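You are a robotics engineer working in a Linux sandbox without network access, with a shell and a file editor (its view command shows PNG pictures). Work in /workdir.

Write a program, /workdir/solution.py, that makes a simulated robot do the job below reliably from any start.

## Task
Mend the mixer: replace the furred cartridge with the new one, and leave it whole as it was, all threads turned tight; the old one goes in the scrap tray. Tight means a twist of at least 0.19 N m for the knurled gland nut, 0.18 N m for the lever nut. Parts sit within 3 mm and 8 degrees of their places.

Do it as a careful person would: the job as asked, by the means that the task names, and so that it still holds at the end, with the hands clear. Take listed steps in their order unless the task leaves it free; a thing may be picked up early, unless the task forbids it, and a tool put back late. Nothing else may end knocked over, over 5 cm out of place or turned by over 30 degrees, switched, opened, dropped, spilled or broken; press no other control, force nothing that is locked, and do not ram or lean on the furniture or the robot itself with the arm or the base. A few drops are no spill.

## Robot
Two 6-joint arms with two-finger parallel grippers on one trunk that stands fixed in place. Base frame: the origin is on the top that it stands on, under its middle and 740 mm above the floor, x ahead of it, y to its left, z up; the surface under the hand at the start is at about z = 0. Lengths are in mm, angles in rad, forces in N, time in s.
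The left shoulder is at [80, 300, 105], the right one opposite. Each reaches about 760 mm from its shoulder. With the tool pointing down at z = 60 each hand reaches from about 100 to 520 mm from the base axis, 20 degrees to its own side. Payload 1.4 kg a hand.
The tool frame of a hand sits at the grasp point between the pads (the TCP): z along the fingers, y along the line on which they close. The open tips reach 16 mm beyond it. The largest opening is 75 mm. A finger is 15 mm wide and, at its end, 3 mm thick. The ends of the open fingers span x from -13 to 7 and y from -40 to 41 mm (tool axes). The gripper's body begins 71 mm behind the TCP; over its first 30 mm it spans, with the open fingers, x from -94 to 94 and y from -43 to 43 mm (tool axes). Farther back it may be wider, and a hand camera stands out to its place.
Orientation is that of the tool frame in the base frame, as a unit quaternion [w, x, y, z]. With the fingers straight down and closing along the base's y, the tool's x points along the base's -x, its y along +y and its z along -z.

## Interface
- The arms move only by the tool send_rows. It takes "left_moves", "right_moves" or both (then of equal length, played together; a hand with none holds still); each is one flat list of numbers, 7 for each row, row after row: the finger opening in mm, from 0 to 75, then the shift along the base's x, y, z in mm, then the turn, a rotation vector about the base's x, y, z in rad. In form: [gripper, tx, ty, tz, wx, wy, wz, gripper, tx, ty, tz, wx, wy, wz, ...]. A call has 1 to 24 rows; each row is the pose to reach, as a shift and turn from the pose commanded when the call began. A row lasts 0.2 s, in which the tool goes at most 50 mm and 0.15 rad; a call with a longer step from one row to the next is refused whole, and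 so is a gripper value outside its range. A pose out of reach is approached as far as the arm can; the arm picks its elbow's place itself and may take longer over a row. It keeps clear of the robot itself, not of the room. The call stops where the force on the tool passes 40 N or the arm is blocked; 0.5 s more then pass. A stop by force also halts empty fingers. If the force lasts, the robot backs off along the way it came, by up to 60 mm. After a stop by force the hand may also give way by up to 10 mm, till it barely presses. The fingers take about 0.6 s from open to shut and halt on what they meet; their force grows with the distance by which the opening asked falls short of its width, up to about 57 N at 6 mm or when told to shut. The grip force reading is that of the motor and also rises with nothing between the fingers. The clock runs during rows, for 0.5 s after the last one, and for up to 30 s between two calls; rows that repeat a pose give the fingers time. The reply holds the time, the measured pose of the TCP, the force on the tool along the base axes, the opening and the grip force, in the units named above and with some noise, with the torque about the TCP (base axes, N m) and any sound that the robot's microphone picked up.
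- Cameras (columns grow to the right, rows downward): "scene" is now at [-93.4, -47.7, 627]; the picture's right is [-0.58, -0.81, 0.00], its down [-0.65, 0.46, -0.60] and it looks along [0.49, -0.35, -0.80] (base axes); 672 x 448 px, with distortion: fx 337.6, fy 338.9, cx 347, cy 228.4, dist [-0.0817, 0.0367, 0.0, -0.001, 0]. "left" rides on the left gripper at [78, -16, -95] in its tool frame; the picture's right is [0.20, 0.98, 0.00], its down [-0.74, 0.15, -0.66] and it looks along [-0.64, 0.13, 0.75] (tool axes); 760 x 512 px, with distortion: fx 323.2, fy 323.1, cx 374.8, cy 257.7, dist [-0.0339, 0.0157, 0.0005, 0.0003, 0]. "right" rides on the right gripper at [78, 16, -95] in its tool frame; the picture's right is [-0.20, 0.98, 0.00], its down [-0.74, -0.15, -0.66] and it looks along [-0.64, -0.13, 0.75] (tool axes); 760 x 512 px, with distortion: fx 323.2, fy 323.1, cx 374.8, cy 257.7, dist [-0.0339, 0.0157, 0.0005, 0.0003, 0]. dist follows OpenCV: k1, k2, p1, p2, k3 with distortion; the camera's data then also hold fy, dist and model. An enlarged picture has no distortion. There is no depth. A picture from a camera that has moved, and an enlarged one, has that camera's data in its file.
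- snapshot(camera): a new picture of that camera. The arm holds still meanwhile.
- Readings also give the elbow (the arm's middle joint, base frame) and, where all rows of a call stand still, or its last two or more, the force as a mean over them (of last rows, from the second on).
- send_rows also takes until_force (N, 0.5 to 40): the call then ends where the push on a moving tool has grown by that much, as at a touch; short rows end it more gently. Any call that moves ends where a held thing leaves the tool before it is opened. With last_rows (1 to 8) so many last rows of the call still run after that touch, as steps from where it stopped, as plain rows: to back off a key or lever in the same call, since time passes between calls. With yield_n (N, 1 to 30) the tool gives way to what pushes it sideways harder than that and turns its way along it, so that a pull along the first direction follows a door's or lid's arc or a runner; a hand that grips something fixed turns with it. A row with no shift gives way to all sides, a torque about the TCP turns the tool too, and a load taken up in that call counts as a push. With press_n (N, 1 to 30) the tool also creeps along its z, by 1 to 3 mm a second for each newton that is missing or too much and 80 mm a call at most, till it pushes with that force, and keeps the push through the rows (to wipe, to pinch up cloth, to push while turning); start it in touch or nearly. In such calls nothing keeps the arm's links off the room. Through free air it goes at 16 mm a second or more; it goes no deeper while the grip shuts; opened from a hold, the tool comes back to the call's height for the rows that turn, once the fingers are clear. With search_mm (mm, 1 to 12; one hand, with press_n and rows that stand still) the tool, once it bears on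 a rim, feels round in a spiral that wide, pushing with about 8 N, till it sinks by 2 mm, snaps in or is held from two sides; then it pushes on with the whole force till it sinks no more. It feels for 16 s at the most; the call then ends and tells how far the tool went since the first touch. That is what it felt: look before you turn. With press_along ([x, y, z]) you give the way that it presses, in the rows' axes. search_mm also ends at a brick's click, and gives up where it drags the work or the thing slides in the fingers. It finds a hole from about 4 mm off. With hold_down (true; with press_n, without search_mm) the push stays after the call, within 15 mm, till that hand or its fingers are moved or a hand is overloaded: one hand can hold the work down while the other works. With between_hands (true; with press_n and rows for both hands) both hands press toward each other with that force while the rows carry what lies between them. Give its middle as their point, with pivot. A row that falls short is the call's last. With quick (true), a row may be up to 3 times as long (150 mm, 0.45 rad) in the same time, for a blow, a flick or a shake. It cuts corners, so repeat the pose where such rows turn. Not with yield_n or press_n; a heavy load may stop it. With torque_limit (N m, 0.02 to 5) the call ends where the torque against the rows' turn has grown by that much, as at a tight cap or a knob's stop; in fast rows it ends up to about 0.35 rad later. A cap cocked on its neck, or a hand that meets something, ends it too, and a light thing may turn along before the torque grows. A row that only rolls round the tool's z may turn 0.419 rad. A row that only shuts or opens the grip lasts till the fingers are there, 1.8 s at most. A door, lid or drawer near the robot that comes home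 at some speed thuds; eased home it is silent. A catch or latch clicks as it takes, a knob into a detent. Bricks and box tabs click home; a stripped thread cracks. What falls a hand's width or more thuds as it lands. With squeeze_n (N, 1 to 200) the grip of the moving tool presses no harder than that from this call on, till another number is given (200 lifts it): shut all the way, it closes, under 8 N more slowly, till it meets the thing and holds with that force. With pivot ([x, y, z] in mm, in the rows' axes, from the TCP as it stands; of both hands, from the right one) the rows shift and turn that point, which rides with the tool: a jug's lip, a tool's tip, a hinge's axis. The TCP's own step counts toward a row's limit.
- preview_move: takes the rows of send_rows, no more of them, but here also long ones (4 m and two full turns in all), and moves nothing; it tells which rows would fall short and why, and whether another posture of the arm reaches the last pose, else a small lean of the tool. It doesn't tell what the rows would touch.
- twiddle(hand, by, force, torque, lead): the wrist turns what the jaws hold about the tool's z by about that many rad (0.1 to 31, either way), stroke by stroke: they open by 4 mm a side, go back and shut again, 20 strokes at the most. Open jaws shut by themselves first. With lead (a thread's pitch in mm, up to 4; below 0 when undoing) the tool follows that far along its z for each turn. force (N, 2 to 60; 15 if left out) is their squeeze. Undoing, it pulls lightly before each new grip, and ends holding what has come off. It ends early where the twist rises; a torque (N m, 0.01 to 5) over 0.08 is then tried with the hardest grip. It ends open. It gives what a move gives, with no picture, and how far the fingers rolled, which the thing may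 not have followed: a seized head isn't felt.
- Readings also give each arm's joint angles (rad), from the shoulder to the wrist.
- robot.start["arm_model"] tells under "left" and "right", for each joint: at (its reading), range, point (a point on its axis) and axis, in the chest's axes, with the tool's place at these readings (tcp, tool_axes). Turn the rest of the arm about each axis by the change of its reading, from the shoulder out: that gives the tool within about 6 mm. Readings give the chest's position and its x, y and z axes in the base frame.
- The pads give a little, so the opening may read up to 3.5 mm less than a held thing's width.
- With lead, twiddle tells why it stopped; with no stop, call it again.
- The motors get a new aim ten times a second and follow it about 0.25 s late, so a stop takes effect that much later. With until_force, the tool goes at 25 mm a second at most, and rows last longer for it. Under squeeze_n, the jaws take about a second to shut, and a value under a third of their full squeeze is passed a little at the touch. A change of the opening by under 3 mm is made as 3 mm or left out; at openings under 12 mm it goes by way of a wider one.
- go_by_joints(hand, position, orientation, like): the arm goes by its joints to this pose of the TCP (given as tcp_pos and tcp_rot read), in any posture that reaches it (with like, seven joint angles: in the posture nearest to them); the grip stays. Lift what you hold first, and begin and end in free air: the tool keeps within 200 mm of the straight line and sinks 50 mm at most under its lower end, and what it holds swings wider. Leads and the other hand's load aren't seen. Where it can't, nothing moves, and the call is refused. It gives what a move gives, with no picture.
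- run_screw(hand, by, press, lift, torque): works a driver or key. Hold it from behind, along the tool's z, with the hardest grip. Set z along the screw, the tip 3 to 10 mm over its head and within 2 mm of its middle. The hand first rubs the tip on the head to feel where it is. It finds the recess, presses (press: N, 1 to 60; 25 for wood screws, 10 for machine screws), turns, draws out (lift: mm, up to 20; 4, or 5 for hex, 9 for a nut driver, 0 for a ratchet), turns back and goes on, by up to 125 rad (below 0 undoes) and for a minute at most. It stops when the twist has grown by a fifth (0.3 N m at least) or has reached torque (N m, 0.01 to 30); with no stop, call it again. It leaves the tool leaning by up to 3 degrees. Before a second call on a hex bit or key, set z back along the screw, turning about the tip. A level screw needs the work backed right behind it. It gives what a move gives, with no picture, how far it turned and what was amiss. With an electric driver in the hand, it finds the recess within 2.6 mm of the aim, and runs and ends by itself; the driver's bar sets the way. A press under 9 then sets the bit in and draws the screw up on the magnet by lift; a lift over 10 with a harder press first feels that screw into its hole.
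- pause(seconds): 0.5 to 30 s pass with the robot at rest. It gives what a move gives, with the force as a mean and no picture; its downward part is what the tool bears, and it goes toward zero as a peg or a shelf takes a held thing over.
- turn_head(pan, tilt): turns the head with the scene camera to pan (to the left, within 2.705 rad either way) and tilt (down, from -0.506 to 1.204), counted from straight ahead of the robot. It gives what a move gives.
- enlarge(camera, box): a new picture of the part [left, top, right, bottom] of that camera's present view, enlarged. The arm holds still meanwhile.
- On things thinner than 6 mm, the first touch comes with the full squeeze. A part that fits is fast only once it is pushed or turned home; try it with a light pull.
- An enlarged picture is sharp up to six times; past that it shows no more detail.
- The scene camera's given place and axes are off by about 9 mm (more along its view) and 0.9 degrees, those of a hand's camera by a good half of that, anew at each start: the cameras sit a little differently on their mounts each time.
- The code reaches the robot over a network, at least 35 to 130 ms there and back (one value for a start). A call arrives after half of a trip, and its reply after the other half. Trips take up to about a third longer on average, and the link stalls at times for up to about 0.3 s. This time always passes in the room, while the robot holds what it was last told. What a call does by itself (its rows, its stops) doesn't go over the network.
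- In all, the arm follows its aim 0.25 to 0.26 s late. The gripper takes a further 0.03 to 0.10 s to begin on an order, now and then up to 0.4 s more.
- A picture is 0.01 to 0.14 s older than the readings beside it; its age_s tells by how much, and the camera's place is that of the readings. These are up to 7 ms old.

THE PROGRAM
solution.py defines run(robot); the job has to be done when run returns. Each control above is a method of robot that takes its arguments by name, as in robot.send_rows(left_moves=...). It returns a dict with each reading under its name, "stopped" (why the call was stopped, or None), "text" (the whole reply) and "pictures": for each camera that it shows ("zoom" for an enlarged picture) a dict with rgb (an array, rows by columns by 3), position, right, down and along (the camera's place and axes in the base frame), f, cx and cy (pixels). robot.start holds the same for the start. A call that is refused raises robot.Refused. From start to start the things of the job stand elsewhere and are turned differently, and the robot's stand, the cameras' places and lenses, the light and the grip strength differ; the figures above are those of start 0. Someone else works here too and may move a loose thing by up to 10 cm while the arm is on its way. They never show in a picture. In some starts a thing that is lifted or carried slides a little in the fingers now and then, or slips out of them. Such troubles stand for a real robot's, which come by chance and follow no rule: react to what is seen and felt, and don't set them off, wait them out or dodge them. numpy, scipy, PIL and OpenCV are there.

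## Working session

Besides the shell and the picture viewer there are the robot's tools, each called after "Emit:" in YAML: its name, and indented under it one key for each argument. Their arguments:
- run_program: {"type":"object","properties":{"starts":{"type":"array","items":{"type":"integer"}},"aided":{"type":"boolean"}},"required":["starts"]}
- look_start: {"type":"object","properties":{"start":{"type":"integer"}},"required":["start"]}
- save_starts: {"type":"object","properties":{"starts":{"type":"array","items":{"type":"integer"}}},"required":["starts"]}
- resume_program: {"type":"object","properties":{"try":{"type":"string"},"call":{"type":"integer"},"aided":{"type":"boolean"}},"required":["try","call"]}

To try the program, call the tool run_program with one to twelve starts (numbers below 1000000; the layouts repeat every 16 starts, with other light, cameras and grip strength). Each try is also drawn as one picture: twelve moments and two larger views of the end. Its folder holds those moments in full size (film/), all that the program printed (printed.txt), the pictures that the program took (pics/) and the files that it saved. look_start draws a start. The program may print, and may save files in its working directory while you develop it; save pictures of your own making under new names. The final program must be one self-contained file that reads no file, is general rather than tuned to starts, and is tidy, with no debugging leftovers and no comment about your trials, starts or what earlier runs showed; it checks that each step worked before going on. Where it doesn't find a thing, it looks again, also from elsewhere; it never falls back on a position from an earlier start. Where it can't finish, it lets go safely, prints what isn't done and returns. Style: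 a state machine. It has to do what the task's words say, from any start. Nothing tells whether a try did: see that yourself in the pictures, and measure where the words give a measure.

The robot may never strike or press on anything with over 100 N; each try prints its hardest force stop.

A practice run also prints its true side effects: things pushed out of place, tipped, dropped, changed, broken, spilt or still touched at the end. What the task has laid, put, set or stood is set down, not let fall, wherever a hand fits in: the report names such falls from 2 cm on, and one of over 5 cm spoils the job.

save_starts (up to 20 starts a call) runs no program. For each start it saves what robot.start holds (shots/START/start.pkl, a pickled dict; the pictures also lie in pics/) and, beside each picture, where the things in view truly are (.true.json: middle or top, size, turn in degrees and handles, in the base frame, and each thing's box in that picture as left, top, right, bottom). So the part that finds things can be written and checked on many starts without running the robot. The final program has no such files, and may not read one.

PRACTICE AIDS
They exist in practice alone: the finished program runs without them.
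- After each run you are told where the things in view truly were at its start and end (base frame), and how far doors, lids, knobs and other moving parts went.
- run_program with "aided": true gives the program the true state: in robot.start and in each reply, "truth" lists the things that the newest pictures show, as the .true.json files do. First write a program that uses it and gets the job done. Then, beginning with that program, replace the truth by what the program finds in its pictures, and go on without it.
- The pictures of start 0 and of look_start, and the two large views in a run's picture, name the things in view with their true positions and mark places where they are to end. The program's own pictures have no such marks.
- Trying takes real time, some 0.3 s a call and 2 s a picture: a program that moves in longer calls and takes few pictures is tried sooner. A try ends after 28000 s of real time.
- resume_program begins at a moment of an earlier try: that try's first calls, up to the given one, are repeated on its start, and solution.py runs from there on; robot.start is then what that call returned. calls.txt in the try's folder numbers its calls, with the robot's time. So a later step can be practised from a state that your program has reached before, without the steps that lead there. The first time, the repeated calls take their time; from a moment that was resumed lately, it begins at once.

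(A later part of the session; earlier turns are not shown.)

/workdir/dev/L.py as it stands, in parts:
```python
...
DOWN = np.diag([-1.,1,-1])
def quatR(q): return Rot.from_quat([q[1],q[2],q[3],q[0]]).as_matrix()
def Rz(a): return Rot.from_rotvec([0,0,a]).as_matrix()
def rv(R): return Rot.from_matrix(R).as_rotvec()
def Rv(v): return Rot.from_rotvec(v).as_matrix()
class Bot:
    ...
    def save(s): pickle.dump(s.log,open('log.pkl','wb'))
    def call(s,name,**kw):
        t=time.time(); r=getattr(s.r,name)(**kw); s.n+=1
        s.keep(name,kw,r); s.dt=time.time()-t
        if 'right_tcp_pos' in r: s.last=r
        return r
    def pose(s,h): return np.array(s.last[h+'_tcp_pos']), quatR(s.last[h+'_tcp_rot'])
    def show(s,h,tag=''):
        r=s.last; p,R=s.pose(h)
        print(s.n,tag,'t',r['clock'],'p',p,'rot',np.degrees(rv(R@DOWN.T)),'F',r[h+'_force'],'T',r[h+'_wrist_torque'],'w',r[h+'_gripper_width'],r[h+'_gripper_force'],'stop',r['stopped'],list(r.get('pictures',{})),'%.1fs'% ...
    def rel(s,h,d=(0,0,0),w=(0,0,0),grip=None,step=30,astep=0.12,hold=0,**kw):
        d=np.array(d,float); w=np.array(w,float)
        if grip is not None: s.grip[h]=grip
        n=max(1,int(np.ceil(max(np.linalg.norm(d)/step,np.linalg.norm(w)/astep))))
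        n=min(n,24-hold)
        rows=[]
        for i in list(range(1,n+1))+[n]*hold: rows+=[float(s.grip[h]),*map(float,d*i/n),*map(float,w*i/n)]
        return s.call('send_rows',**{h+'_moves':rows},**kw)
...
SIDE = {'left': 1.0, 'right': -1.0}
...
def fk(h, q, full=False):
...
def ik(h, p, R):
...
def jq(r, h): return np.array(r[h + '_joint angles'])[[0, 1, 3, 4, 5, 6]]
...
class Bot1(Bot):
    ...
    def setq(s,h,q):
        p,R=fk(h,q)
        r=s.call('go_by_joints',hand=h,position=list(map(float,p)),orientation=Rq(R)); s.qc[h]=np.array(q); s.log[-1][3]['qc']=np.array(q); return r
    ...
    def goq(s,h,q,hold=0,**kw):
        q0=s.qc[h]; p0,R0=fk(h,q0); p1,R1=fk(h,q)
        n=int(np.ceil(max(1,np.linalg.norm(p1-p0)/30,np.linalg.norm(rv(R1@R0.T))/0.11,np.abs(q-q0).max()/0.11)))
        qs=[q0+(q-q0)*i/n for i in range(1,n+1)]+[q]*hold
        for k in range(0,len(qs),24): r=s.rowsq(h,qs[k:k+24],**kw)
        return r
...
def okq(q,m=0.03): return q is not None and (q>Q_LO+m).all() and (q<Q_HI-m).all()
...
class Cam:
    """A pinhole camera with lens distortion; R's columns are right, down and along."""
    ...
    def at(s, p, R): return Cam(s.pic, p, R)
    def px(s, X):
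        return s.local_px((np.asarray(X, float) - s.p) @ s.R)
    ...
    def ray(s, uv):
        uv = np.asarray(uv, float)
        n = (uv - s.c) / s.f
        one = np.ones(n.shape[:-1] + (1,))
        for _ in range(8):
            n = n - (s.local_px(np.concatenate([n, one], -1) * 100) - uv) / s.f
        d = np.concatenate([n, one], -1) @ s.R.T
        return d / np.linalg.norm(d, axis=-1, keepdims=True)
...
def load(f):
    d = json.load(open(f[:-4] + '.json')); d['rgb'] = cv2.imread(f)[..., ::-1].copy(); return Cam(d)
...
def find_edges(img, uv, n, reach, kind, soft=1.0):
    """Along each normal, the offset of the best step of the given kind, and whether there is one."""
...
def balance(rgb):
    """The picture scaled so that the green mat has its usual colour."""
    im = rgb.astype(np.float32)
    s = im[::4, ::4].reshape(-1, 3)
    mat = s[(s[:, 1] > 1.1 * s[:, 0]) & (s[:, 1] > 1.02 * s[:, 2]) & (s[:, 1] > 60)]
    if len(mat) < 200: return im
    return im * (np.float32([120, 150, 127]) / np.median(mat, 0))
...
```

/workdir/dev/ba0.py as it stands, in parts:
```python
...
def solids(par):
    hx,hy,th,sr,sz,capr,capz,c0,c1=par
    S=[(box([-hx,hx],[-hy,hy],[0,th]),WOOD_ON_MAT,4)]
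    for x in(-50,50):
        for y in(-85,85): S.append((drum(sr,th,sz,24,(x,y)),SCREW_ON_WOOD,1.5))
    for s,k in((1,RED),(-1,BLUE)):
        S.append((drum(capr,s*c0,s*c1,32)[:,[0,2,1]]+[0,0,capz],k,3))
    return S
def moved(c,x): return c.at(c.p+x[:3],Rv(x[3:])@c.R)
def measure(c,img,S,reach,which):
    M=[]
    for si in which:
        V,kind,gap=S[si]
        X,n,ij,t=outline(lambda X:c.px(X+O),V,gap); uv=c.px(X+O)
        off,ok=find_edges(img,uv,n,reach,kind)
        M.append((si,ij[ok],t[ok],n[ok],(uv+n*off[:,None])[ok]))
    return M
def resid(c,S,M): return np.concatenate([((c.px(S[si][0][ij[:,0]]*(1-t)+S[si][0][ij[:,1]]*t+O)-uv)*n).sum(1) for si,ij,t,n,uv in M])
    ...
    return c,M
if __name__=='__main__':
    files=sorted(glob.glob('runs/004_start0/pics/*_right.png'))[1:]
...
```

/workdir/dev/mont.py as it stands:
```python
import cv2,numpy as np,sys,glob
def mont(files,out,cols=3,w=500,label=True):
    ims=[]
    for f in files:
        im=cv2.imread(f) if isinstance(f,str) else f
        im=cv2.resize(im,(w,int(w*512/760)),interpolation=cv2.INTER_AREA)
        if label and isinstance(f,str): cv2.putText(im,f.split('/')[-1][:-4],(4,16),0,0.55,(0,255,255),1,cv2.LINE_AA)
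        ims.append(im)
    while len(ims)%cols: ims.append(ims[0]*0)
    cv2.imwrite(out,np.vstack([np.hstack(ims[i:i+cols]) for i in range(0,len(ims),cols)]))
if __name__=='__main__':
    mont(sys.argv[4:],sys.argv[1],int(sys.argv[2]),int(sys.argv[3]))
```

```bash
cd /workdir; cat > dev/am0.py <<'EOF'
import sys; sys.path.insert(0,'dev')
from ba0 import *
par=np.array([60.5,95.65,10.8,4.12,12,10.4,21.6,62.5,78.4]); S=solids(par)
h='right'
D=pickle.load(open('dev/ba004.pkl','rb'))
log=pickle.load(open('runs/004_start0/log.pkl','rb'))
qcs=[];qc=None
for n,name,kw,r in log:
    if 'qc' in r: qc=r['qc']
    if name=='snapshot': qcs.append(qc)
a=np.radians(40); 
MR=np.array([[-0.2028,0.9792,0],[-0.7384,-0.1529,-0.6568],[-0.6431,-0.1332,0.7541]]).T; u,_,v=np.linalg.svd(MR); MR=u@v
c=load('runs/004_start0/pics/000_right.png'); s=log[0][3]; R=quatR(s[h+'_tcp_rot']); MP=R.T@(c.p-s[h+'_tcp_pos'])
data=[]
for (f,p,R),qc in zip(D,qcs):
    c=load(f); t=c.at(p,R); M=measure(t,balance(c.rgb),S,2,range(7))
    r=resid(t,S,M); J=np.array([(resid(moved(t,1e-5*e),S,M)-r)/1e-5 for e in np.eye(6)]).T
    w=1/(1+(r/.33)**2); C=np.linalg.inv(J.T@(J*w[:,None])/1.0**2+1e-6*np.eye(6))+np.diag([.1,.1,.1,3e-4,3e-4,3e-4])**2
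    Rt=c.R@MR.T; q=ik(h,c.p-Rt@MP,Rt)
    data.append((q,qc,p,R,np.linalg.cholesky(np.linalg.inv(C)).T,f,np.sqrt(np.diag(C))))
def grav(q):
    p,R,P,A=fk(h,q,True); pts=[((P[1]+P[2])/2,1.2,2),((P[2]+P[3])/2,1.0,3),(P[3],0.4,3),(P[4],0.4,4),(p-R@[44,0,100],0.8,6)]
    return np.array([sum(m*9.81e-3*np.cross(x-P[j],[0,0,-1])@A[j] for x,m,k in pts if j<k) for j in range(6)])
G=[grav(d[0]) for d in data]
print(np.array(G).mean(0),np.array(G).std(0))
def pred(x,k,use):
    q,qc=data[k][:2]
    dq=x[:6]+use[0]*x[12:18]*G[k]+use[1]*x[18:24]*np.tanh((qc-q)/0.004)+use[2]*x[24:30]*(q-data[0][0])
    p,R=fk(h,q+dq); return p+R@(MP+x[6:9]),R@Rv(x[9:12])@MR
def res(x,use,w=True):
    out=[]
    for k,d in enumerate(data):
        p,R=pred(x,k,use); e=np.r_[p-d[2],rv(R@d[3].T)]; out.append(d[4]@e if w else e)
    return np.r_[np.concatenate(out),x[:6]/.05,x[6:9]/5,x[9:12]/.01,x[12:]/.05] if w else np.array(out)
for use in([0,0,0],[1,0,0],[0,1,0],[1,1,0],[1,1,1]):
    r=least_squares(res,np.zeros(30),args=(use,),loss='soft_l1',x_scale='jac',max_nfev=15)
    e=res(r.x,use,False); print(use,r.cost,np.median(abs(e),0)*[1,1,1,57,57,57]); x=r.x
    print(' off',x[:6]*57.3,'mount',x[6:9],x[9:12]*57.3,'\n grav',x[12:18]*1000,'back',x[18:24]*1000,'lin',x[24:]*1000)
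for d,ee in list(zip(data,e))[20::3]: print(d[5][-13:],ee*[1,1,1,57,57,57],d[6]*[1,1,1,57,57,57])
EOF
time python3 dev/am0.py
```

```text
[0.   4.59 5.31 0.23 0.01 0.  ] [0.   1.1  0.09 0.1  0.05 0.  ]
[0, 0, 0] 860.0618015844288 [0.67 0.91 0.81 0.2  0.16 0.13]
 off [-1.2   0.41  1.22  0.46 -1.86 -1.6 ] mount [ 4.72 -1.9  -8.22] [-0.29 -0.4  -0.13] 
 grav [0. 0. 0. 0. 0. 0.] back [0. 0. 0. 0. 0. 0.] lin [0. 0. 0. 0. 0. 0.]
[1, 0, 0] 861.2073887789792 [0.62 1.17 1.11 0.23 0.17 0.15]
 off [-0.92  0.08  0.29  0.96 -1.64 -1.44] mount [ 4.07 -3.14 -4.22] [-0.52 -0.22 -0.04] 
 grav [-0.   -0.01  0.86 15.47 13.34  0.  ] back [0. 0. 0. 0. 0. 0.] lin [0. 0. 0. 0. 0. 0.]
[0, 1, 0] 691.7980286832853 [0.7  0.83 0.81 0.2  0.19 0.09]
 off [-1.16  0.32  1.22  0.47 -1.84 -1.76] mount [ 4.52 -1.44 -7.81] [-0.29 -0.34  0.09] 
 grav [ 0.  0. -0.  0.  0. -0.] back [-3.22 -1.29 -0.51 -0.61 -1.2  -2.14] lin [0. 0. 0. 0. 0. 0.]
[1, 1, 0] 701.3322180084665 [0.88 0.99 1.14 0.23 0.21 0.11]
 off [-0.81  0.13  0.3   1.03 -1.54 -1.24] mount [ 3.83 -3.15 -3.84] [-0.49 -0.27 -0.11] 
 grav [-0.   -0.4   0.95 13.46 13.74  0.  ] back [-2.88 -1.68 -0.82 -0.35 -1.41 -2.25] lin [0. 0. 0. 0. 0. 0.]
[1, 1, 1] 621.7696058439778 [0.67 0.94 0.79 0.21 0.18 0.1 ]
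 off [-0.98  0.31  0.26  1.17 -1.69 -1.45] mount [ 4.88 -2.46 -4.16] [-0.37 -0.47 -0.04] 
 grav [-0.    0.74  0.27 14.69 -6.13 -0.  ] back [-3.03 -1.66 -1.28 -0.62 -1.07 -1.65] lin [-4.64 10.97 19.69 14.03 -7.43 -0.71]
095_right.png [-0.37 -0.67 -1.05  0.22 -0.17  0.1 ] [0.98 1.03 1.18 0.23 0.26 0.11]
110_right.png [ 0.38 -0.57 -0.2   0.11  0.01 -0.2 ] [1.04 1.08 1.38 0.26 0.29 0.12]
118_right.png [-1.31  2.19  1.84 -0.49 -0.31 -0.04] [2.03 0.92 0.7  0.21 0.42 0.07]
126_right.png [-1.82  4.01  1.33 -0.74 -0.42 -0.38] [2.22 3.08 1.12 0.55 0.43 0.17]
133_right.png [ 0.4  -0.49  0.63 -0.04 -0.01 -0.05] [1.01 1.04 0.63 0.19 0.21 0.1 ]
140_right.png [-0.48  1.81 -0.24 -0.4   0.09 -0.07] [1.33 1.47 0.47 0.27 0.27 0.08]
148_right.png [-1.41  1.9   1.47 -0.47 -0.35 -0.05] [2.15 0.93 0.87 0.25 0.49 0.1 ]
155_right.png [-2.22  0.92 -0.52 -0.21 -0.1  -0.03] [1.52 1.04 1.05 0.22 0.33 0.09]
162_right.png [ 0.14 -2.   -1.33  0.2   0.15 -0.09] [1.2  1.01 0.75 0.2  0.26 0.07]
169_right.png [-0.27  6.07 -1.54 -1.06 -0.27 -0.21] [1.71 1.97 0.93 0.35 0.36 0.1 ]
176_right.png [-1.73  2.1  -1.93 -0.4  -0.63 -0.1 ] [1.77 2.28 1.19 0.5  0.41 0.11]
183_right.png [-0.8   3.63 -0.62 -0.56 -0.28 -0.22] [1.03 1.26 0.74 0.24 0.24 0.09]
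190_right.png [-0.23 -2.26 -0.95  0.21  0.08  0.12] [1.11 1.34 0.55 0.25 0.24 0.08]
197_right.png [-23.56  -4.15  -0.04   0.13  -5.01  -0.11] [3.21 3.45 1.75 0.64 0.66 0.14]
204_right.png [ 0.26 -0.47  0.2  -0.22  0.33  0.08] [1.01 1.39 0.49 0.25 0.22 0.1 ]
real	0m19.326s
user	0m23.477s
sys	0m0.160s
```

```bash
cd /workdir; cp dev/L.py solution.py; cat >> solution.py <<'EOF'
def zoom(b,cam,c,X,half):
    uv=c.px(X); return b.call('enlarge',camera=cam,box=[float(uv[0]-half*1.5),float(uv[1]-half),float(uv[0]+half*1.5),float(uv[1]+half)])
def run(robot):
    b=Bot1(robot); h='right'
    sc=Cam(robot.start['pictures']['scene'])
    b.rel(h,(-30,0,30))
    b.setq(h,ik(h,np.array([300,-280,150.]),Rz(0.0)@DOWN))
    b.goq(h,ik(h,np.array([300,-330,150.]),Rz(0.0)@DOWN),hold=3)
    for g in (75,60,45,30,15,0):
        b.goq(h,b.qc[h],grip=g,hold=3); b.show(h); b.call('snapshot',camera=h); b.call('enlarge',camera=h,box=[250,170,500,338])
    p=np.array([260,-20,300.]); v=p-sc.p; v/=np.linalg.norm(v)
    z=np.array([0.1,1,0]); z-=v*(z@v); z/=np.linalg.norm(z)
    for ang in np.radians([0,90,180,270]):
        x=Rv(z*ang)@v; R=np.array([x,np.cross(z,x),z]).T
        q=ik(h,p,R); print(q)
        if okq(q):
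            b.goq(h,q,hold=3,grip=40); pp,RR=b.pose(h); zoom(b,'scene',sc,pp-RR[:,2]*40,80); zoom(b,'scene',sc,pp-RR[:,2]*10,37)
    b.save()
EOF
```

```text
(no output)
```

Emit:
run_program:
  starts: [0]

```text
start 0: the program ran to its end; ended at 27 s after 28 calls; force stops 0; side effects: none; picture: runs/005_start0/film.png
truly, at the start (base frame, mm): new cartridge middle [136.0, -95.0, 45.0], turned -165.0 degrees; chrome sleeve middle [250.0, -80.0, 69.0], turned -90.0 degrees; mixer lever middle [222.0, -80.0, 108.0], turned -90.0 degrees; lever nut middle [250.0, -80.0, 124.0], turned -90.0 degrees; scrap tray top [318.0, -307.0, 4.0], turned 112.0 degrees; scrap tray middle [318.0, -307.0, 13.0], turned 112.0 degrees; leaflet middle [544.0, -32.0, 133.0], turned -84.0 degrees
truly, at the end (base frame, mm): new cartridge middle [136.0, -95.0, 45.0], turned -165.0 degrees; chrome sleeve middle [250.0, -80.0, 69.0], turned -90.0 degrees; mixer lever middle [222.0, -80.0, 108.0], turned -90.0 degrees; lever nut middle [250.0, -80.0, 124.0], turned -90.0 degrees; scrap tray top [318.0, -307.0, 4.0], turned 112.0 degrees; leaflet middle [544.0, -32.0, 133.0], turned -84.0 degrees; scrap tray middle [318.0, -307.0, 13.0], turned 112.0 degrees
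4  t 5.4 p [ 301.5 -328.1  149.3] rot [ 0.34  0.23 -0.46] F [2.9, 1.0, 1.4] T [0.03, 0.04, 0.0] w 75.0 0.2 stop None [] 0.7s
7  t 7.4 p [ 301.2 -328.3  148.6] rot [ 0.46  0.23 -0.46] F [3.3, 0.2, 1.8] T [0.02, 0.07, -0.06] w 60.0 0.1 stop None [] 0.7s
10  t 9.4 p [ 301.1 -328.2  148.5] rot [ 0.34  0.23 -0.34] F [1.7, 0.2, 1.3] T [0.01, 0.05, -0.02] w 45.0 0.0 stop None [] 0.8s
13  t 11.3 p [ 301.  -328.2  148.5] rot [ 0.34  0.23 -0.34] F [2.9, -0.1, 2.0] T [0.0, 0.03, -0.03] w 30.0 0.1 stop None [] 0.8s
16  t 13.1 p [ 300.9 -328.2  148.4] rot [ 0.34  0.23 -0.23] F [2.7, 1.4, 1.1] T [0.0, 0.01, -0.05] w 15.0 0.1 stop None [] 0.7s
19  t 15.1 p [ 300.7 -328.3  148.4] rot [ 0.34  0.34 -0.34] F [3.4, -0.2, 1.6] T [0.04, 0.02, -0.04] w 0.0 44.0 stop None [] 0.8s
[ 0.59 -0.57  2.48 -0.49  0.6  -0.69]
[ 0.45 -0.33  2.35 -0.65  0.46  0.93]
[ 0.47 -0.21  2.52 -0.94  0.48  2.49]
[ 0.61 -0.47  2.68 -0.8   0.62 -2.27]
```

```bash
cd /workdir; ls runs/005_start0/pics/*.png | tr '\n' ' '; python3 dev/mont.py pics/m.png 2 700 $(ls runs/005_start0/pics/*_zoom.png | tail -4);  python3 dev/mont.py pics/a.png 2 600 $(ls runs/005_start0/pics/*_right.png | sed -n '2p;5p') $(ls runs/005_start0/pics/*_zoom.png | sed -n '4p;6p')
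```

```text
runs/005_start0/pics/000_left.png runs/005_start0/pics/000_right.png runs/005_start0/pics/000_scene.png runs/005_start0/pics/006_right.png runs/005_start0/pics/007_zoom.png runs/005_start0/pics/009_right.png runs/005_start0/pics/010_zoom.png runs/005_start0/pics/012_right.png runs/005_start0/pics/013_zoom.png runs/005_start0/pics/016_right.png runs/005_start0/pics/017_zoom.png runs/005_start0/pics/019_right.png runs/005_start0/pics/020_zoom.png runs/005_start0/pics/022_right.png runs/005_start0/pics/023_zoom.png runs/005_start0/pics/027_zoom.png runs/005_start0/pics/028_zoom.png runs/005_start0/pics/031_zoom.png runs/005_start0/pics/032_zoom.png 
```

View /workdir/pics/m.png

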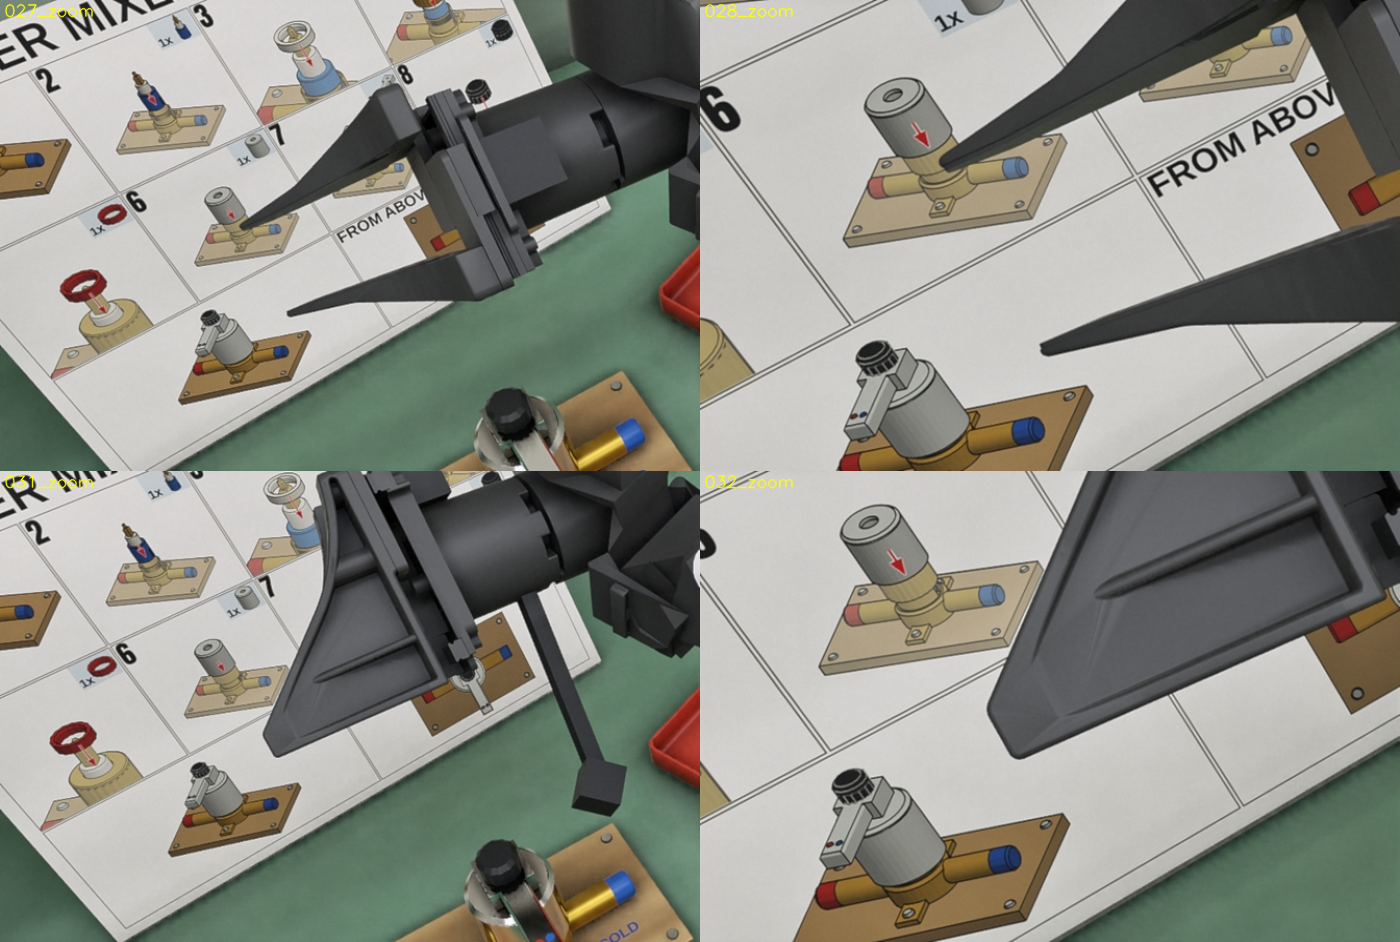

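View /workdir/pics/a.png

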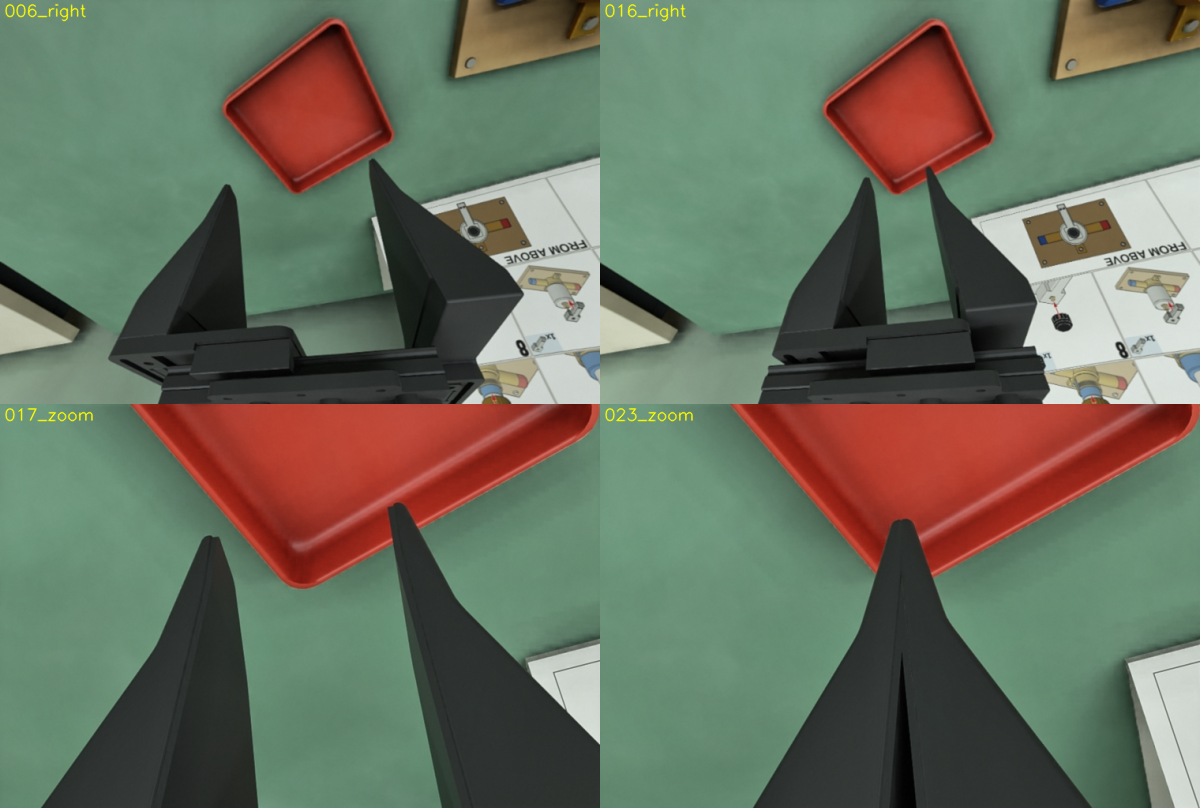

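```bash
cd /workdir; cat > dev/fing0.py <<'EOF'
import sys; sys.path.insert(0,'dev')
from L import *
import glob
for f in sorted(glob.glob('runs/005_start0/pics/*_right.png'))[1:5]:
    c=load(f); m=((c.rgb.max(2)<75)&(np.ptp(c.rgb,axis=2)<22)).astype(np.uint8); m=cv2.morphologyEx(m,cv2.MORPH_OPEN,np.ones((3,3))); m[425:]=1
    cs,_=cv2.findContours(m,cv2.RETR_EXTERNAL,cv2.CHAIN_APPROX_NONE); k=max(cs,key=cv2.contourArea)
    print(f,[tuple(map(int,p)) for p in cv2.approxPolyDP(k,1.3,True)[:,0] if p[1]<420 and 120<p[0]<680])
# side view of the finger, in the plane through the finger
log=pickle.load(open('runs/005_start0/log.pkl','rb')); r=[l[3] for l in log if l[1]=='send_rows'][-1]
p=np.array(r['right_tcp_pos']);R=quatR(r['right_tcp_rot']); c=load('runs/005_start0/pics/032_zoom.png'); s=672/700
for uv in [(288,238),(316,286),(577,160),(662,122),(392,0),(345,105)]:
    d=R.T@c.ray(np.array(uv)*[s,448/471]); o=R.T@(c.p-p); y=np.sign(o[1])*20; print(o+d*(y-o[1])/d[1])
EOF
python3 dev/fing0.py
```

```text
runs/005_start0/pics/006_right.png [(658, 379), (659, 375), (568, 384), (566, 382), (571, 380), (661, 372), (660, 368), (636, 338), (610, 319), (608, 315), (605, 315), (509, 243), (473, 201), (467, 204), (468, 225), (476, 270), (482, 289), (498, 363), (497, 369), (471, 375), (407, 385), (402, 389), (400, 387), (385, 389), (385, 391), (397, 392), (412, 388), (466, 388), (471, 392), (484, 395), (499, 396), (502, 394), (505, 398), (508, 411), (370, 417), (360, 413), (337, 413), (313, 416), (309, 387), (304, 300), (299, 254), (290, 234), (284, 235), (259, 278), (180, 371), (171, 385)]
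runs/005_start0/pics/009_right.png [(622, 379), (532, 388), (532, 384), (623, 375), (623, 372), (608, 348), (491, 251), (480, 240), (456, 206), (452, 206), (449, 209), (450, 225), (462, 292), (480, 373), (478, 375), (426, 383), (426, 385), (449, 386), (461, 383), (463, 385), (467, 384), (481, 387), (402, 416), (399, 413), (390, 410), (372, 410), (330, 414), (328, 412), (318, 279), (314, 249), (307, 232), (300, 233), (275, 279), (203, 368)]
runs/005_start0/pics/012_right.png [(569, 419), (574, 411), (582, 418), (592, 418), (596, 414), (596, 412), (593, 411), (595, 410), (595, 407), (592, 407), (590, 403), (593, 402), (592, 399), (587, 398), (586, 400), (585, 397), (583, 397), (583, 404), (579, 401), (588, 379), (575, 353), (557, 334), (533, 314), (460, 246), (441, 214), (435, 209), (432, 210), (431, 219), (434, 241), (461, 376), (459, 378), (384, 390), (384, 392), (411, 392), (423, 388), (462, 388), (469, 411), (433, 412), (424, 407), (390, 408), (349, 413), (346, 411), (345, 399), (347, 396), (344, 395), (332, 257), (330, 245), (323, 228), (317, 229), (294, 276), (224, 368), (215, 385)]
runs/005_start0/pics/016_right.png [(540, 419), (551, 386), (464, 395), (463, 393), (465, 391), (552, 383), (540, 354), (439, 251), (425, 223), (417, 213), (414, 213), (415, 234), (443, 375), (442, 381), (429, 383), (429, 385), (444, 386), (448, 401), (445, 404), (371, 411), (363, 410), (352, 286), (347, 246), (340, 225), (334, 226), (315, 271), (247, 367), (240, 381)]
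[-4.52 20.    1.42]
[ 6.26 20.    0.78]
[  1.88  20.   -55.44]
[  0.95  20.   -74.8 ]
[-41.25  20.   -35.79]
[-24.96  20.   -19.03]
```

```bash
cd /workdir; cat > dev/fing1.py <<'EOF'
import sys; sys.path.insert(0,'dev')
from L import *
import glob
from scipy.optimize import least_squares
def mount(h):
    s=-SIDE[h]; al=np.array([-0.6431,-0.1332*s,0.7541]); al/=np.linalg.norm(al); r=np.cross([0,0,1],al); r/=np.linalg.norm(r); r=-r if r[1]<0 else r
    return np.array([77.8,16.1*s,-95.1]),np.array([r,np.cross(al,r),al]).T
def is_dark(C): return (C.max(-1)<95)&(np.ptp(C,axis=-1)<26)
FINGER=(lambda C:-C.max(-1),25,lambda a,b:is_dark(a)&(b.max(-1)>a.max(-1)+30))
# A' A K B T C
V0=np.array([[6,0,16],[6,2.5,16],[5,7,-10],[4,27,-50],[-5,0,16],[-38,1.5,-20],[-20,0.5,0]],float)
SEG=[(1,2,.15,.9),(2,3,.1,.75),(0,1,.3,.7),(0,4,.3,.8),(4,6,.15,.9),(6,5,.1,1.0)]
def pts(V,w,h):
    X=[];T=[];G=[]
    for s in(1,-1):
        W=V*[1,s,1]+[0,s*w/2,0]
        for k,(i,j,a,b) in enumerate(SEG):
            if k>=3 and s*mount(h)[0][1]>0 and w<55: continue
            if k>=3 and w<20: continue
            if k==2 and w<10: continue
            n=(14,20,3,6,10,10)[k]; t=np.linspace(a,b,n)[:,None]
            X.append(W[i]*(1-t)+W[j]*t); T.append(np.tile((W[j]-W[i])*s*(1 if k<3 else -1),(n,1))); G+=[k]*n
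    return np.vstack(X),np.vstack(T),np.array(G)
def camt(c,h,x):
    p,R=mount(h); return c.at(p+x[:3],Rv(x[3:])@R)
def meas(c,img,V,w,h,reach):
    X,T,G=pts(V,w,h); uv=c.px(X); d=c.px(X+T*1e-3)-uv; n=np.stack([d[:,1],-d[:,0]],1); n/=np.linalg.norm(n,axis=1,keepdims=True)
    off,ok=find_edges(img,uv,n,reach*c.f[0]/323,FINGER); return ok,n[ok],(uv+n*off[:,None])[ok]
def rs(c,V,w,h,m): return ((c.px(pts(V,w,h)[0][m[0]])-m[2])*m[1]).sum(1)*323/c.f[0]
if __name__=='__main__':
    items=[]; keys=[]
    for i in range(16):
        for h in SIDE:
            keys.append((i,h)); items.append((len(keys)-1,load(f'shots/{i}/pics/000_{h}.png'),75))
    k0=keys.index((0,'right'))
    for fs in (sorted(glob.glob('runs/005_start0/pics/*_right.png'))[1:],sorted(glob.glob('runs/005_start0/pics/*_zoom.png'))[:6]):
        for f,w in zip(fs,(75,60,45,30,15)): items.append((k0,load(f),w))
    X=np.zeros((len(keys),6)); V=V0.copy(); N=len(keys)
    for reach,fv in((30,0),(20,0),(14,0),(14,1),(10,1),(8,1),(5,1),(3,1),(3,1),(2,1),(2,1)):
        Ms=[meas(camt(c,keys[k][1],X[k]),c.rgb.astype(np.float32),V,w,keys[k][1],reach) for k,c,w in items]
        for it in range(3):
            nv=V.size; H=np.zeros((6*N+nv,)*2); g=np.zeros(6*N+nv); R=[]
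            for (k,c,w),m in zip(items,Ms):
                h=keys[k][1]; r=rs(camt(c,h,X[k]),V,w,h,m); R.append(r)
                J=np.array([(rs(camt(c,h,X[k]+1e-5*e),V,w,h,m)-r)/1e-5 for e in np.eye(6)]+[fv*(rs(camt(c,h,X[k]),V+1e-4*e.reshape(V.shape),w,h,m)-r)/1e-4 if fv else 0*r for e in np.eye(nv)]).T
                ww=4/(1+(r/(reach/6))**2); idx=np.r_[6*k:6*k+6,6*N:6*N+nv]
                H[np.ix_(idx,idx)]+=J.T@(J*ww[:,None]); g[idx]+=J.T@(ww*r)
            sv=np.full(V.shape,3.); sv[0,1]=sv[4,1]=.1
            pw=np.r_[np.tile([1/3,1/3,1/3,1/.006,1/.006,1/.006],N),1/sv.ravel()]**2
            d=-np.linalg.solve(H+np.diag(pw),g+pw*np.r_[X.ravel(),(V-V0).ravel()]); X+=d[:6*N].reshape(N,6); V+=d[6*N:].reshape(V.shape)
        print(reach,np.median(abs(np.concatenate(R))),np.mean([len(r) for r in R]))
    print(V)
    for k in range(N): print(keys[k],X[k,:3],X[k,3:]*57.3,len(R[k]),np.median(abs(R[k])).round(2))
    print([np.median(abs(r)).round(2) for r in R[N:]])
    print(X.mean(0)*[1,1,1,57,57,57],X.std(0)*[1,1,1,57,57,57])
    ims=[]
    for (k,c,w),m in [(items[i],Ms[i]) for i in (N,N+3,N+5,N+8)]:
        im=c.rgb[...,::-1].copy()
        for u in camt(c,keys[k][1],X[k]).px(pts(V,w,keys[k][1])[0]): cv2.circle(im,tuple((u*16).astype(int)),20,(0,255,255),-1,cv2.LINE_AA,4)
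        ims.append(im)
    from mont import mont; mont(ims,'pics/a.png',2,700)
EOF
time python3 dev/fing1.py
```

```text
30 0.6201400163493621 110.21428571428571
20 0.5464975295546834 113.78571428571429
14 0.5339126153286292 113.78571428571429
14 0.07957352779724958 113.78571428571429
10 0.0737276112736191 114.07142857142857
8 0.0685280487031589 113.64285714285714
5 0.06827770762250171 113.4047619047619
3 0.06655393805904329 113.14285714285714
3 0.06674511932271054 113.0952380952381
2 0.06578994642748127 112.83333333333333
2 0.06585454601445132 112.80952380952381
[[  4.81   0.04  14.41]
 [  5.45   2.71  15.21]
 [  5.58   7.58 -12.71]
 [  5.82  23.55 -51.41]
 [ -5.47   0.07  14.6 ]
 [-37.42   1.44 -20.54]
 [-18.21   0.1    0.59]]
(0, 'left') [-0.81  1.57  8.  ] [ 0.52 -0.11  0.05] 114 0.07
(0, 'right') [ 2.17 -1.29 -2.4 ] [-0.12 -0.18 -0.04] 126 0.09
(1, 'left') [ 2.89 -3.41 -1.4 ] [ 0.11 -0.3  -0.16] 126 0.06
(1, 'right') [-0.21  4.58 -7.61] [-0.26  0.12 -0.18] 126 0.04
(2, 'left') [ 1.11  2.85 -0.58] [-0.06  0.   -0.08] 2 0.03
(2, 'right') [-10.65  -1.02   3.57] [-0.11  0.02 -0.2 ] 123 0.05
(3, 'left') [-0.48  2.51  5.31] [-0.18  0.2   0.27] 125 0.06
(3, 'right') [ 0.23 -3.99  1.73] [-0.06  0.06 -0.15] 125 0.06
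(4, 'left') [-4.65  0.74  7.36] [-0.01  0.27 -0.04] 116 0.05
(4, 'right') [-8.03  3.92  6.87] [-0.23 -0.16  0.39] 122 0.06
(5, 'left') [ 8.15 -6.68 -4.26] [-0.47 -0.12  0.49] 117 0.08
(5, 'right') [-7.95 -1.27 10.13] [ 0.21 -0.33  0.27] 121 0.05
(6, 'left') [ 0.36 -3.55 -0.14] [0.22 0.48 0.02] 122 0.06
(6, 'right') [-3.26 -2.63 -0.89] [-0.37  0.2   0.07] 126 0.07
(7, 'left') [ 3.46  1.79 -4.91] [-0.49  0.21  0.05] 126 0.05
(7, 'right') [-1.35 -2.8   6.07] [-0.41  0.28  0.22] 124 0.05
(8, 'left') [11.26 -2.69 -6.57] [-0.59 -0.15 -0.13] 122 0.05
(8, 'right') [ 0.05 -5.33 -0.82] [ 0.17 -0.14  0.04] 121 0.06
(9, 'left') [-2.92  1.46 -6.99] [ 0.07  0.03 -0.26] 126 0.04
(9, 'right') [ 0.78 -0.54 10.69] [-0.04 -0.14 -0.11] 126 0.06
(10, 'left') [-6.19  3.77  5.47] [-0.08 -0.34 -0.04] 122 0.05
(10, 'right') [-4.33  1.58  2.94] [-0.11 -0.75  0.01] 126 0.06
(11, 'left') [ 2.43  3.03 -6.29] [ 0.03  0.13 -0.37] 124 0.07
(11, 'right') [ 0.6  -0.9   4.43] [-0.11 -0.07 -0.1 ] 119 0.07
(12, 'left') [ 2.39 -0.06 -4.61] [ 0.04  0.41 -0.14] 99 0.13
(12, 'right') [-4.17  1.64 -2.56] [0.1  0.2  0.09] 125 0.05
(13, 'left') [ 3.73 -2.07  2.3 ] [-0.36 -0.01 -0.18] 123 0.05
(13, 'right') [ 7.65  4.08 -9.54] [-0.82 -0.07  0.34] 125 0.07
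(14, 'left') [ 7.78 -5.39 -1.7 ] [ 0.05 -0.35 -0.12] 120 0.07
(14, 'right') [-0.76  2.94 -3.78] [ 0.23  0.08 -0.42] 122 0.04
(15, 'left') [ 3.99  3.03 -2.47] [-0.13  0.28  0.05] 126 0.06
(15, 'right') [-5.82 -4.12  0.49] [ 0.54  0.36 -0.25] 126 0.05
[np.float64(0.1), np.float64(0.1), np.float64(0.1), np.float64(0.14), np.float64(0.12), np.float64(0.13), np.float64(0.13), np.float64(0.16), np.float64(0.18), np.float64(0.15)]
[-0.08 -0.26  0.24 -0.08  0.   -0.02] [4.92 3.12 5.33 0.29 0.26 0.21]
real	0m16.875s
user	0m16.959s
sys	0m0.072s
```

View /workdir/pics/a.png

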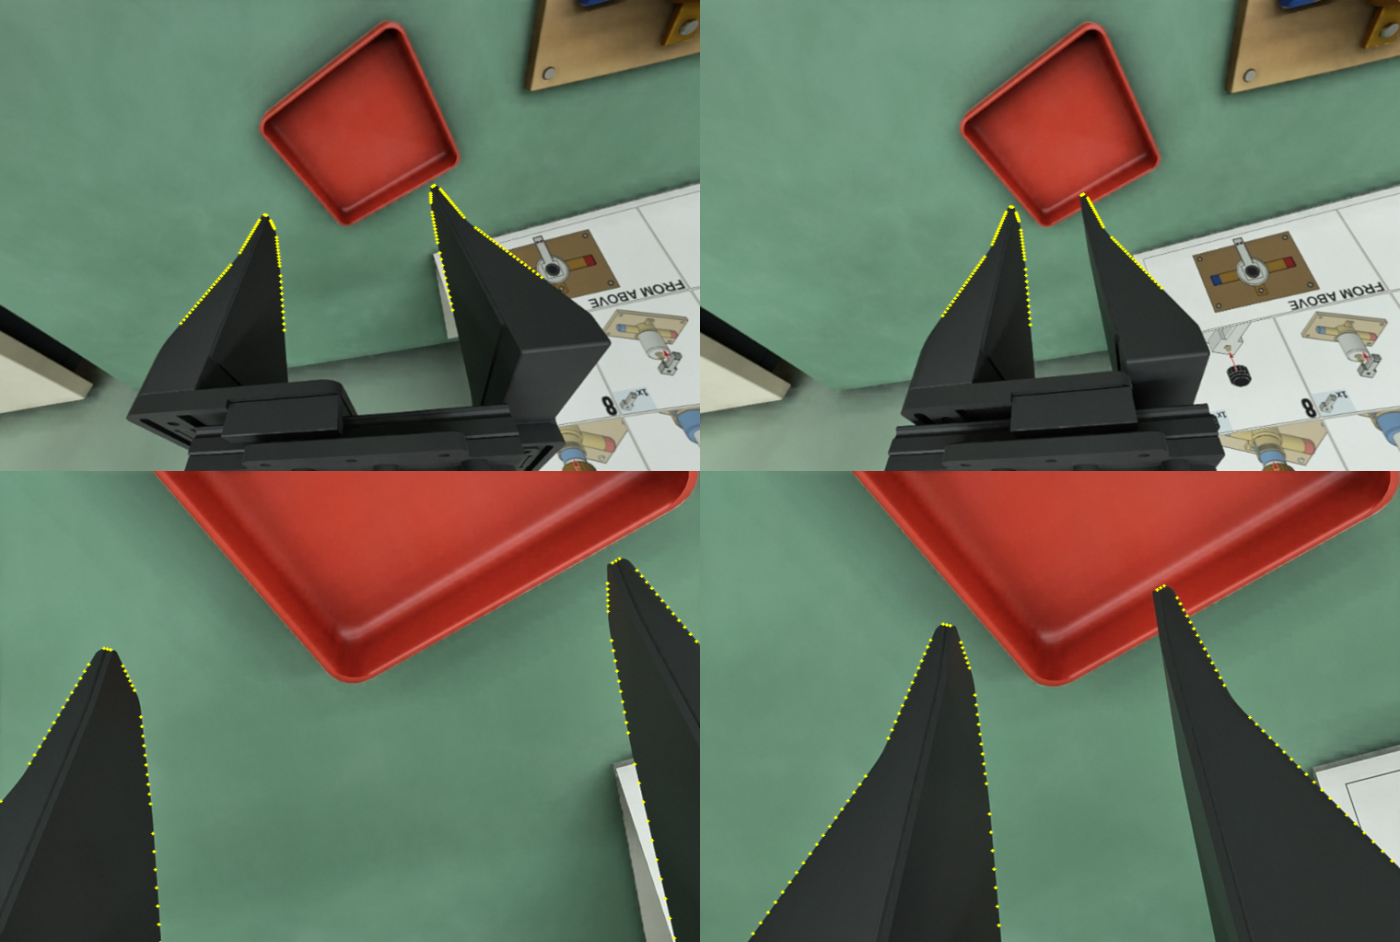

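```bash
cd /workdir
python3 - <<'EOF'
import sys; sys.path.insert(0,'dev')
from L import *
for run in('005','004'):
  log=pickle.load(open(f'runs/{run}_start0/log.pkl','rb')); last=None;k=0
  for n,name,kw,r in log:
    if 'right_tcp_pos' in r: last=r
    if 'right' in r['pictures']:
        c=Cam(r['pictures']['right']); R=quatR(last['right_tcp_rot']); p=np.array(last['right_tcp_pos']); k+=1
        p2,R2=fk('right',jq(last,'right'))
        if k<8 or k%8==0: print(n,R.T@(c.p-p),R.T@c.R[:,2]*100,R.T@c.R[:,0]*100,R2.T@(c.p-p2))
EOF
```

```text
0 [ 77.91  16.53 -95.15] [-64.29 -13.58  75.38] [-20.36  97.91   0.27] [ 77.99  16.37 -95.16]
5 [ 77.91  16.65 -95.19] [-64.37 -13.57  75.32] [-20.45  97.89   0.15] [ 77.79  16.7  -95.09]
8 [ 78.01  16.44 -94.96] [-64.41 -13.47  75.3 ] [-20.14  97.95   0.3 ] [ 77.93  16.42 -94.94]
11 [ 77.98  16.3  -94.99] [-64.36 -13.37  75.36] [-20.22  97.93   0.1 ] [ 78.03  16.42 -94.84]
14 [ 77.98  16.3  -94.99] [-64.35 -13.31  75.38] [-20.14  97.95   0.1 ] [ 77.99  16.53 -94.97]
17 [ 77.75  16.36 -95.49] [-64.28 -13.42  75.42] [-20.29  97.92   0.13] [ 77.89  16.43 -95.37]
20 [ 77.87  16.21 -95.24] [-64.42 -13.36  75.31] [-20.2   97.94   0.1 ] [ 77.96  16.66 -95.27]
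0 [ 77.91  16.53 -95.15] [-64.29 -13.58  75.38] [-20.36  97.91   0.27] [ 77.99  16.37 -95.16]
5 [ 77.68  16.3  -94.84] [-64.32 -13.43  75.38] [-20.34  97.91   0.08] [ 77.34  16.27 -95.09]
10 [ 77.28  16.3  -95.17] [-64.14 -13.2   75.57] [-20.21  97.94  -0.04] [ 77.45  16.16 -95.01]
14 [ 77.7   16.33 -95.08] [-64.24 -13.61  75.42] [-20.46  97.88   0.24] [ 77.67  16.14 -95.33]
18 [ 77.52  16.32 -94.83] [-64.19 -13.4   75.5 ] [-20.22  97.93   0.19] [ 77.6   16.23 -95.  ]
21 [ 77.65  16.1  -94.4 ] [-64.07 -13.44  75.59] [-20.31  97.92   0.19] [ 77.5   16.09 -94.69]
26 [ 77.43  16.54 -95.3 ] [-64.16 -13.57  75.49] [-20.36  97.91   0.31] [ 77.66  16.28 -95.43]
30 [ 78.43  16.42 -95.73] [-64.68 -13.51  75.06] [-20.2   97.94   0.22] [ 78.47  16.37 -95.77]
62 [ 76.32  16.07 -94.  ] [-64.87 -13.31  74.93] [-20.18  97.94  -0.07] [ 76.16  16.33 -93.83]
94 [ 77.66  15.1  -95.06] [-64.3  -12.75  75.52] [-19.34  98.11   0.1 ] [ 77.54  15.27 -94.78]
113 [ 77.59  19.24 -95.32] [-64.01 -14.64  75.42] [-22.32  97.48  -0.02] [ 77.71  18.91 -95.35]
130 [ 77.56  17.97 -95.75] [-63.72 -14.16  75.76] [-21.89  97.57  -0.18] [ 77.72  18.55 -95.99]
146 [ 77.37  14.26 -94.76] [-64.45 -12.01  75.51] [-18.36  98.3   -0.03] [ 77.3   14.35 -94.97]
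162 [ 78.32  14.35 -94.61] [-64.88 -11.84  75.17] [-18.26  98.32  -0.27] [ 78.48  14.3  -94.8 ]
178 [ 77.3   18.74 -94.62] [-64.29 -14.79  75.15] [-22.24  97.5    0.16] [ 77.32  18.77 -95.14]
```

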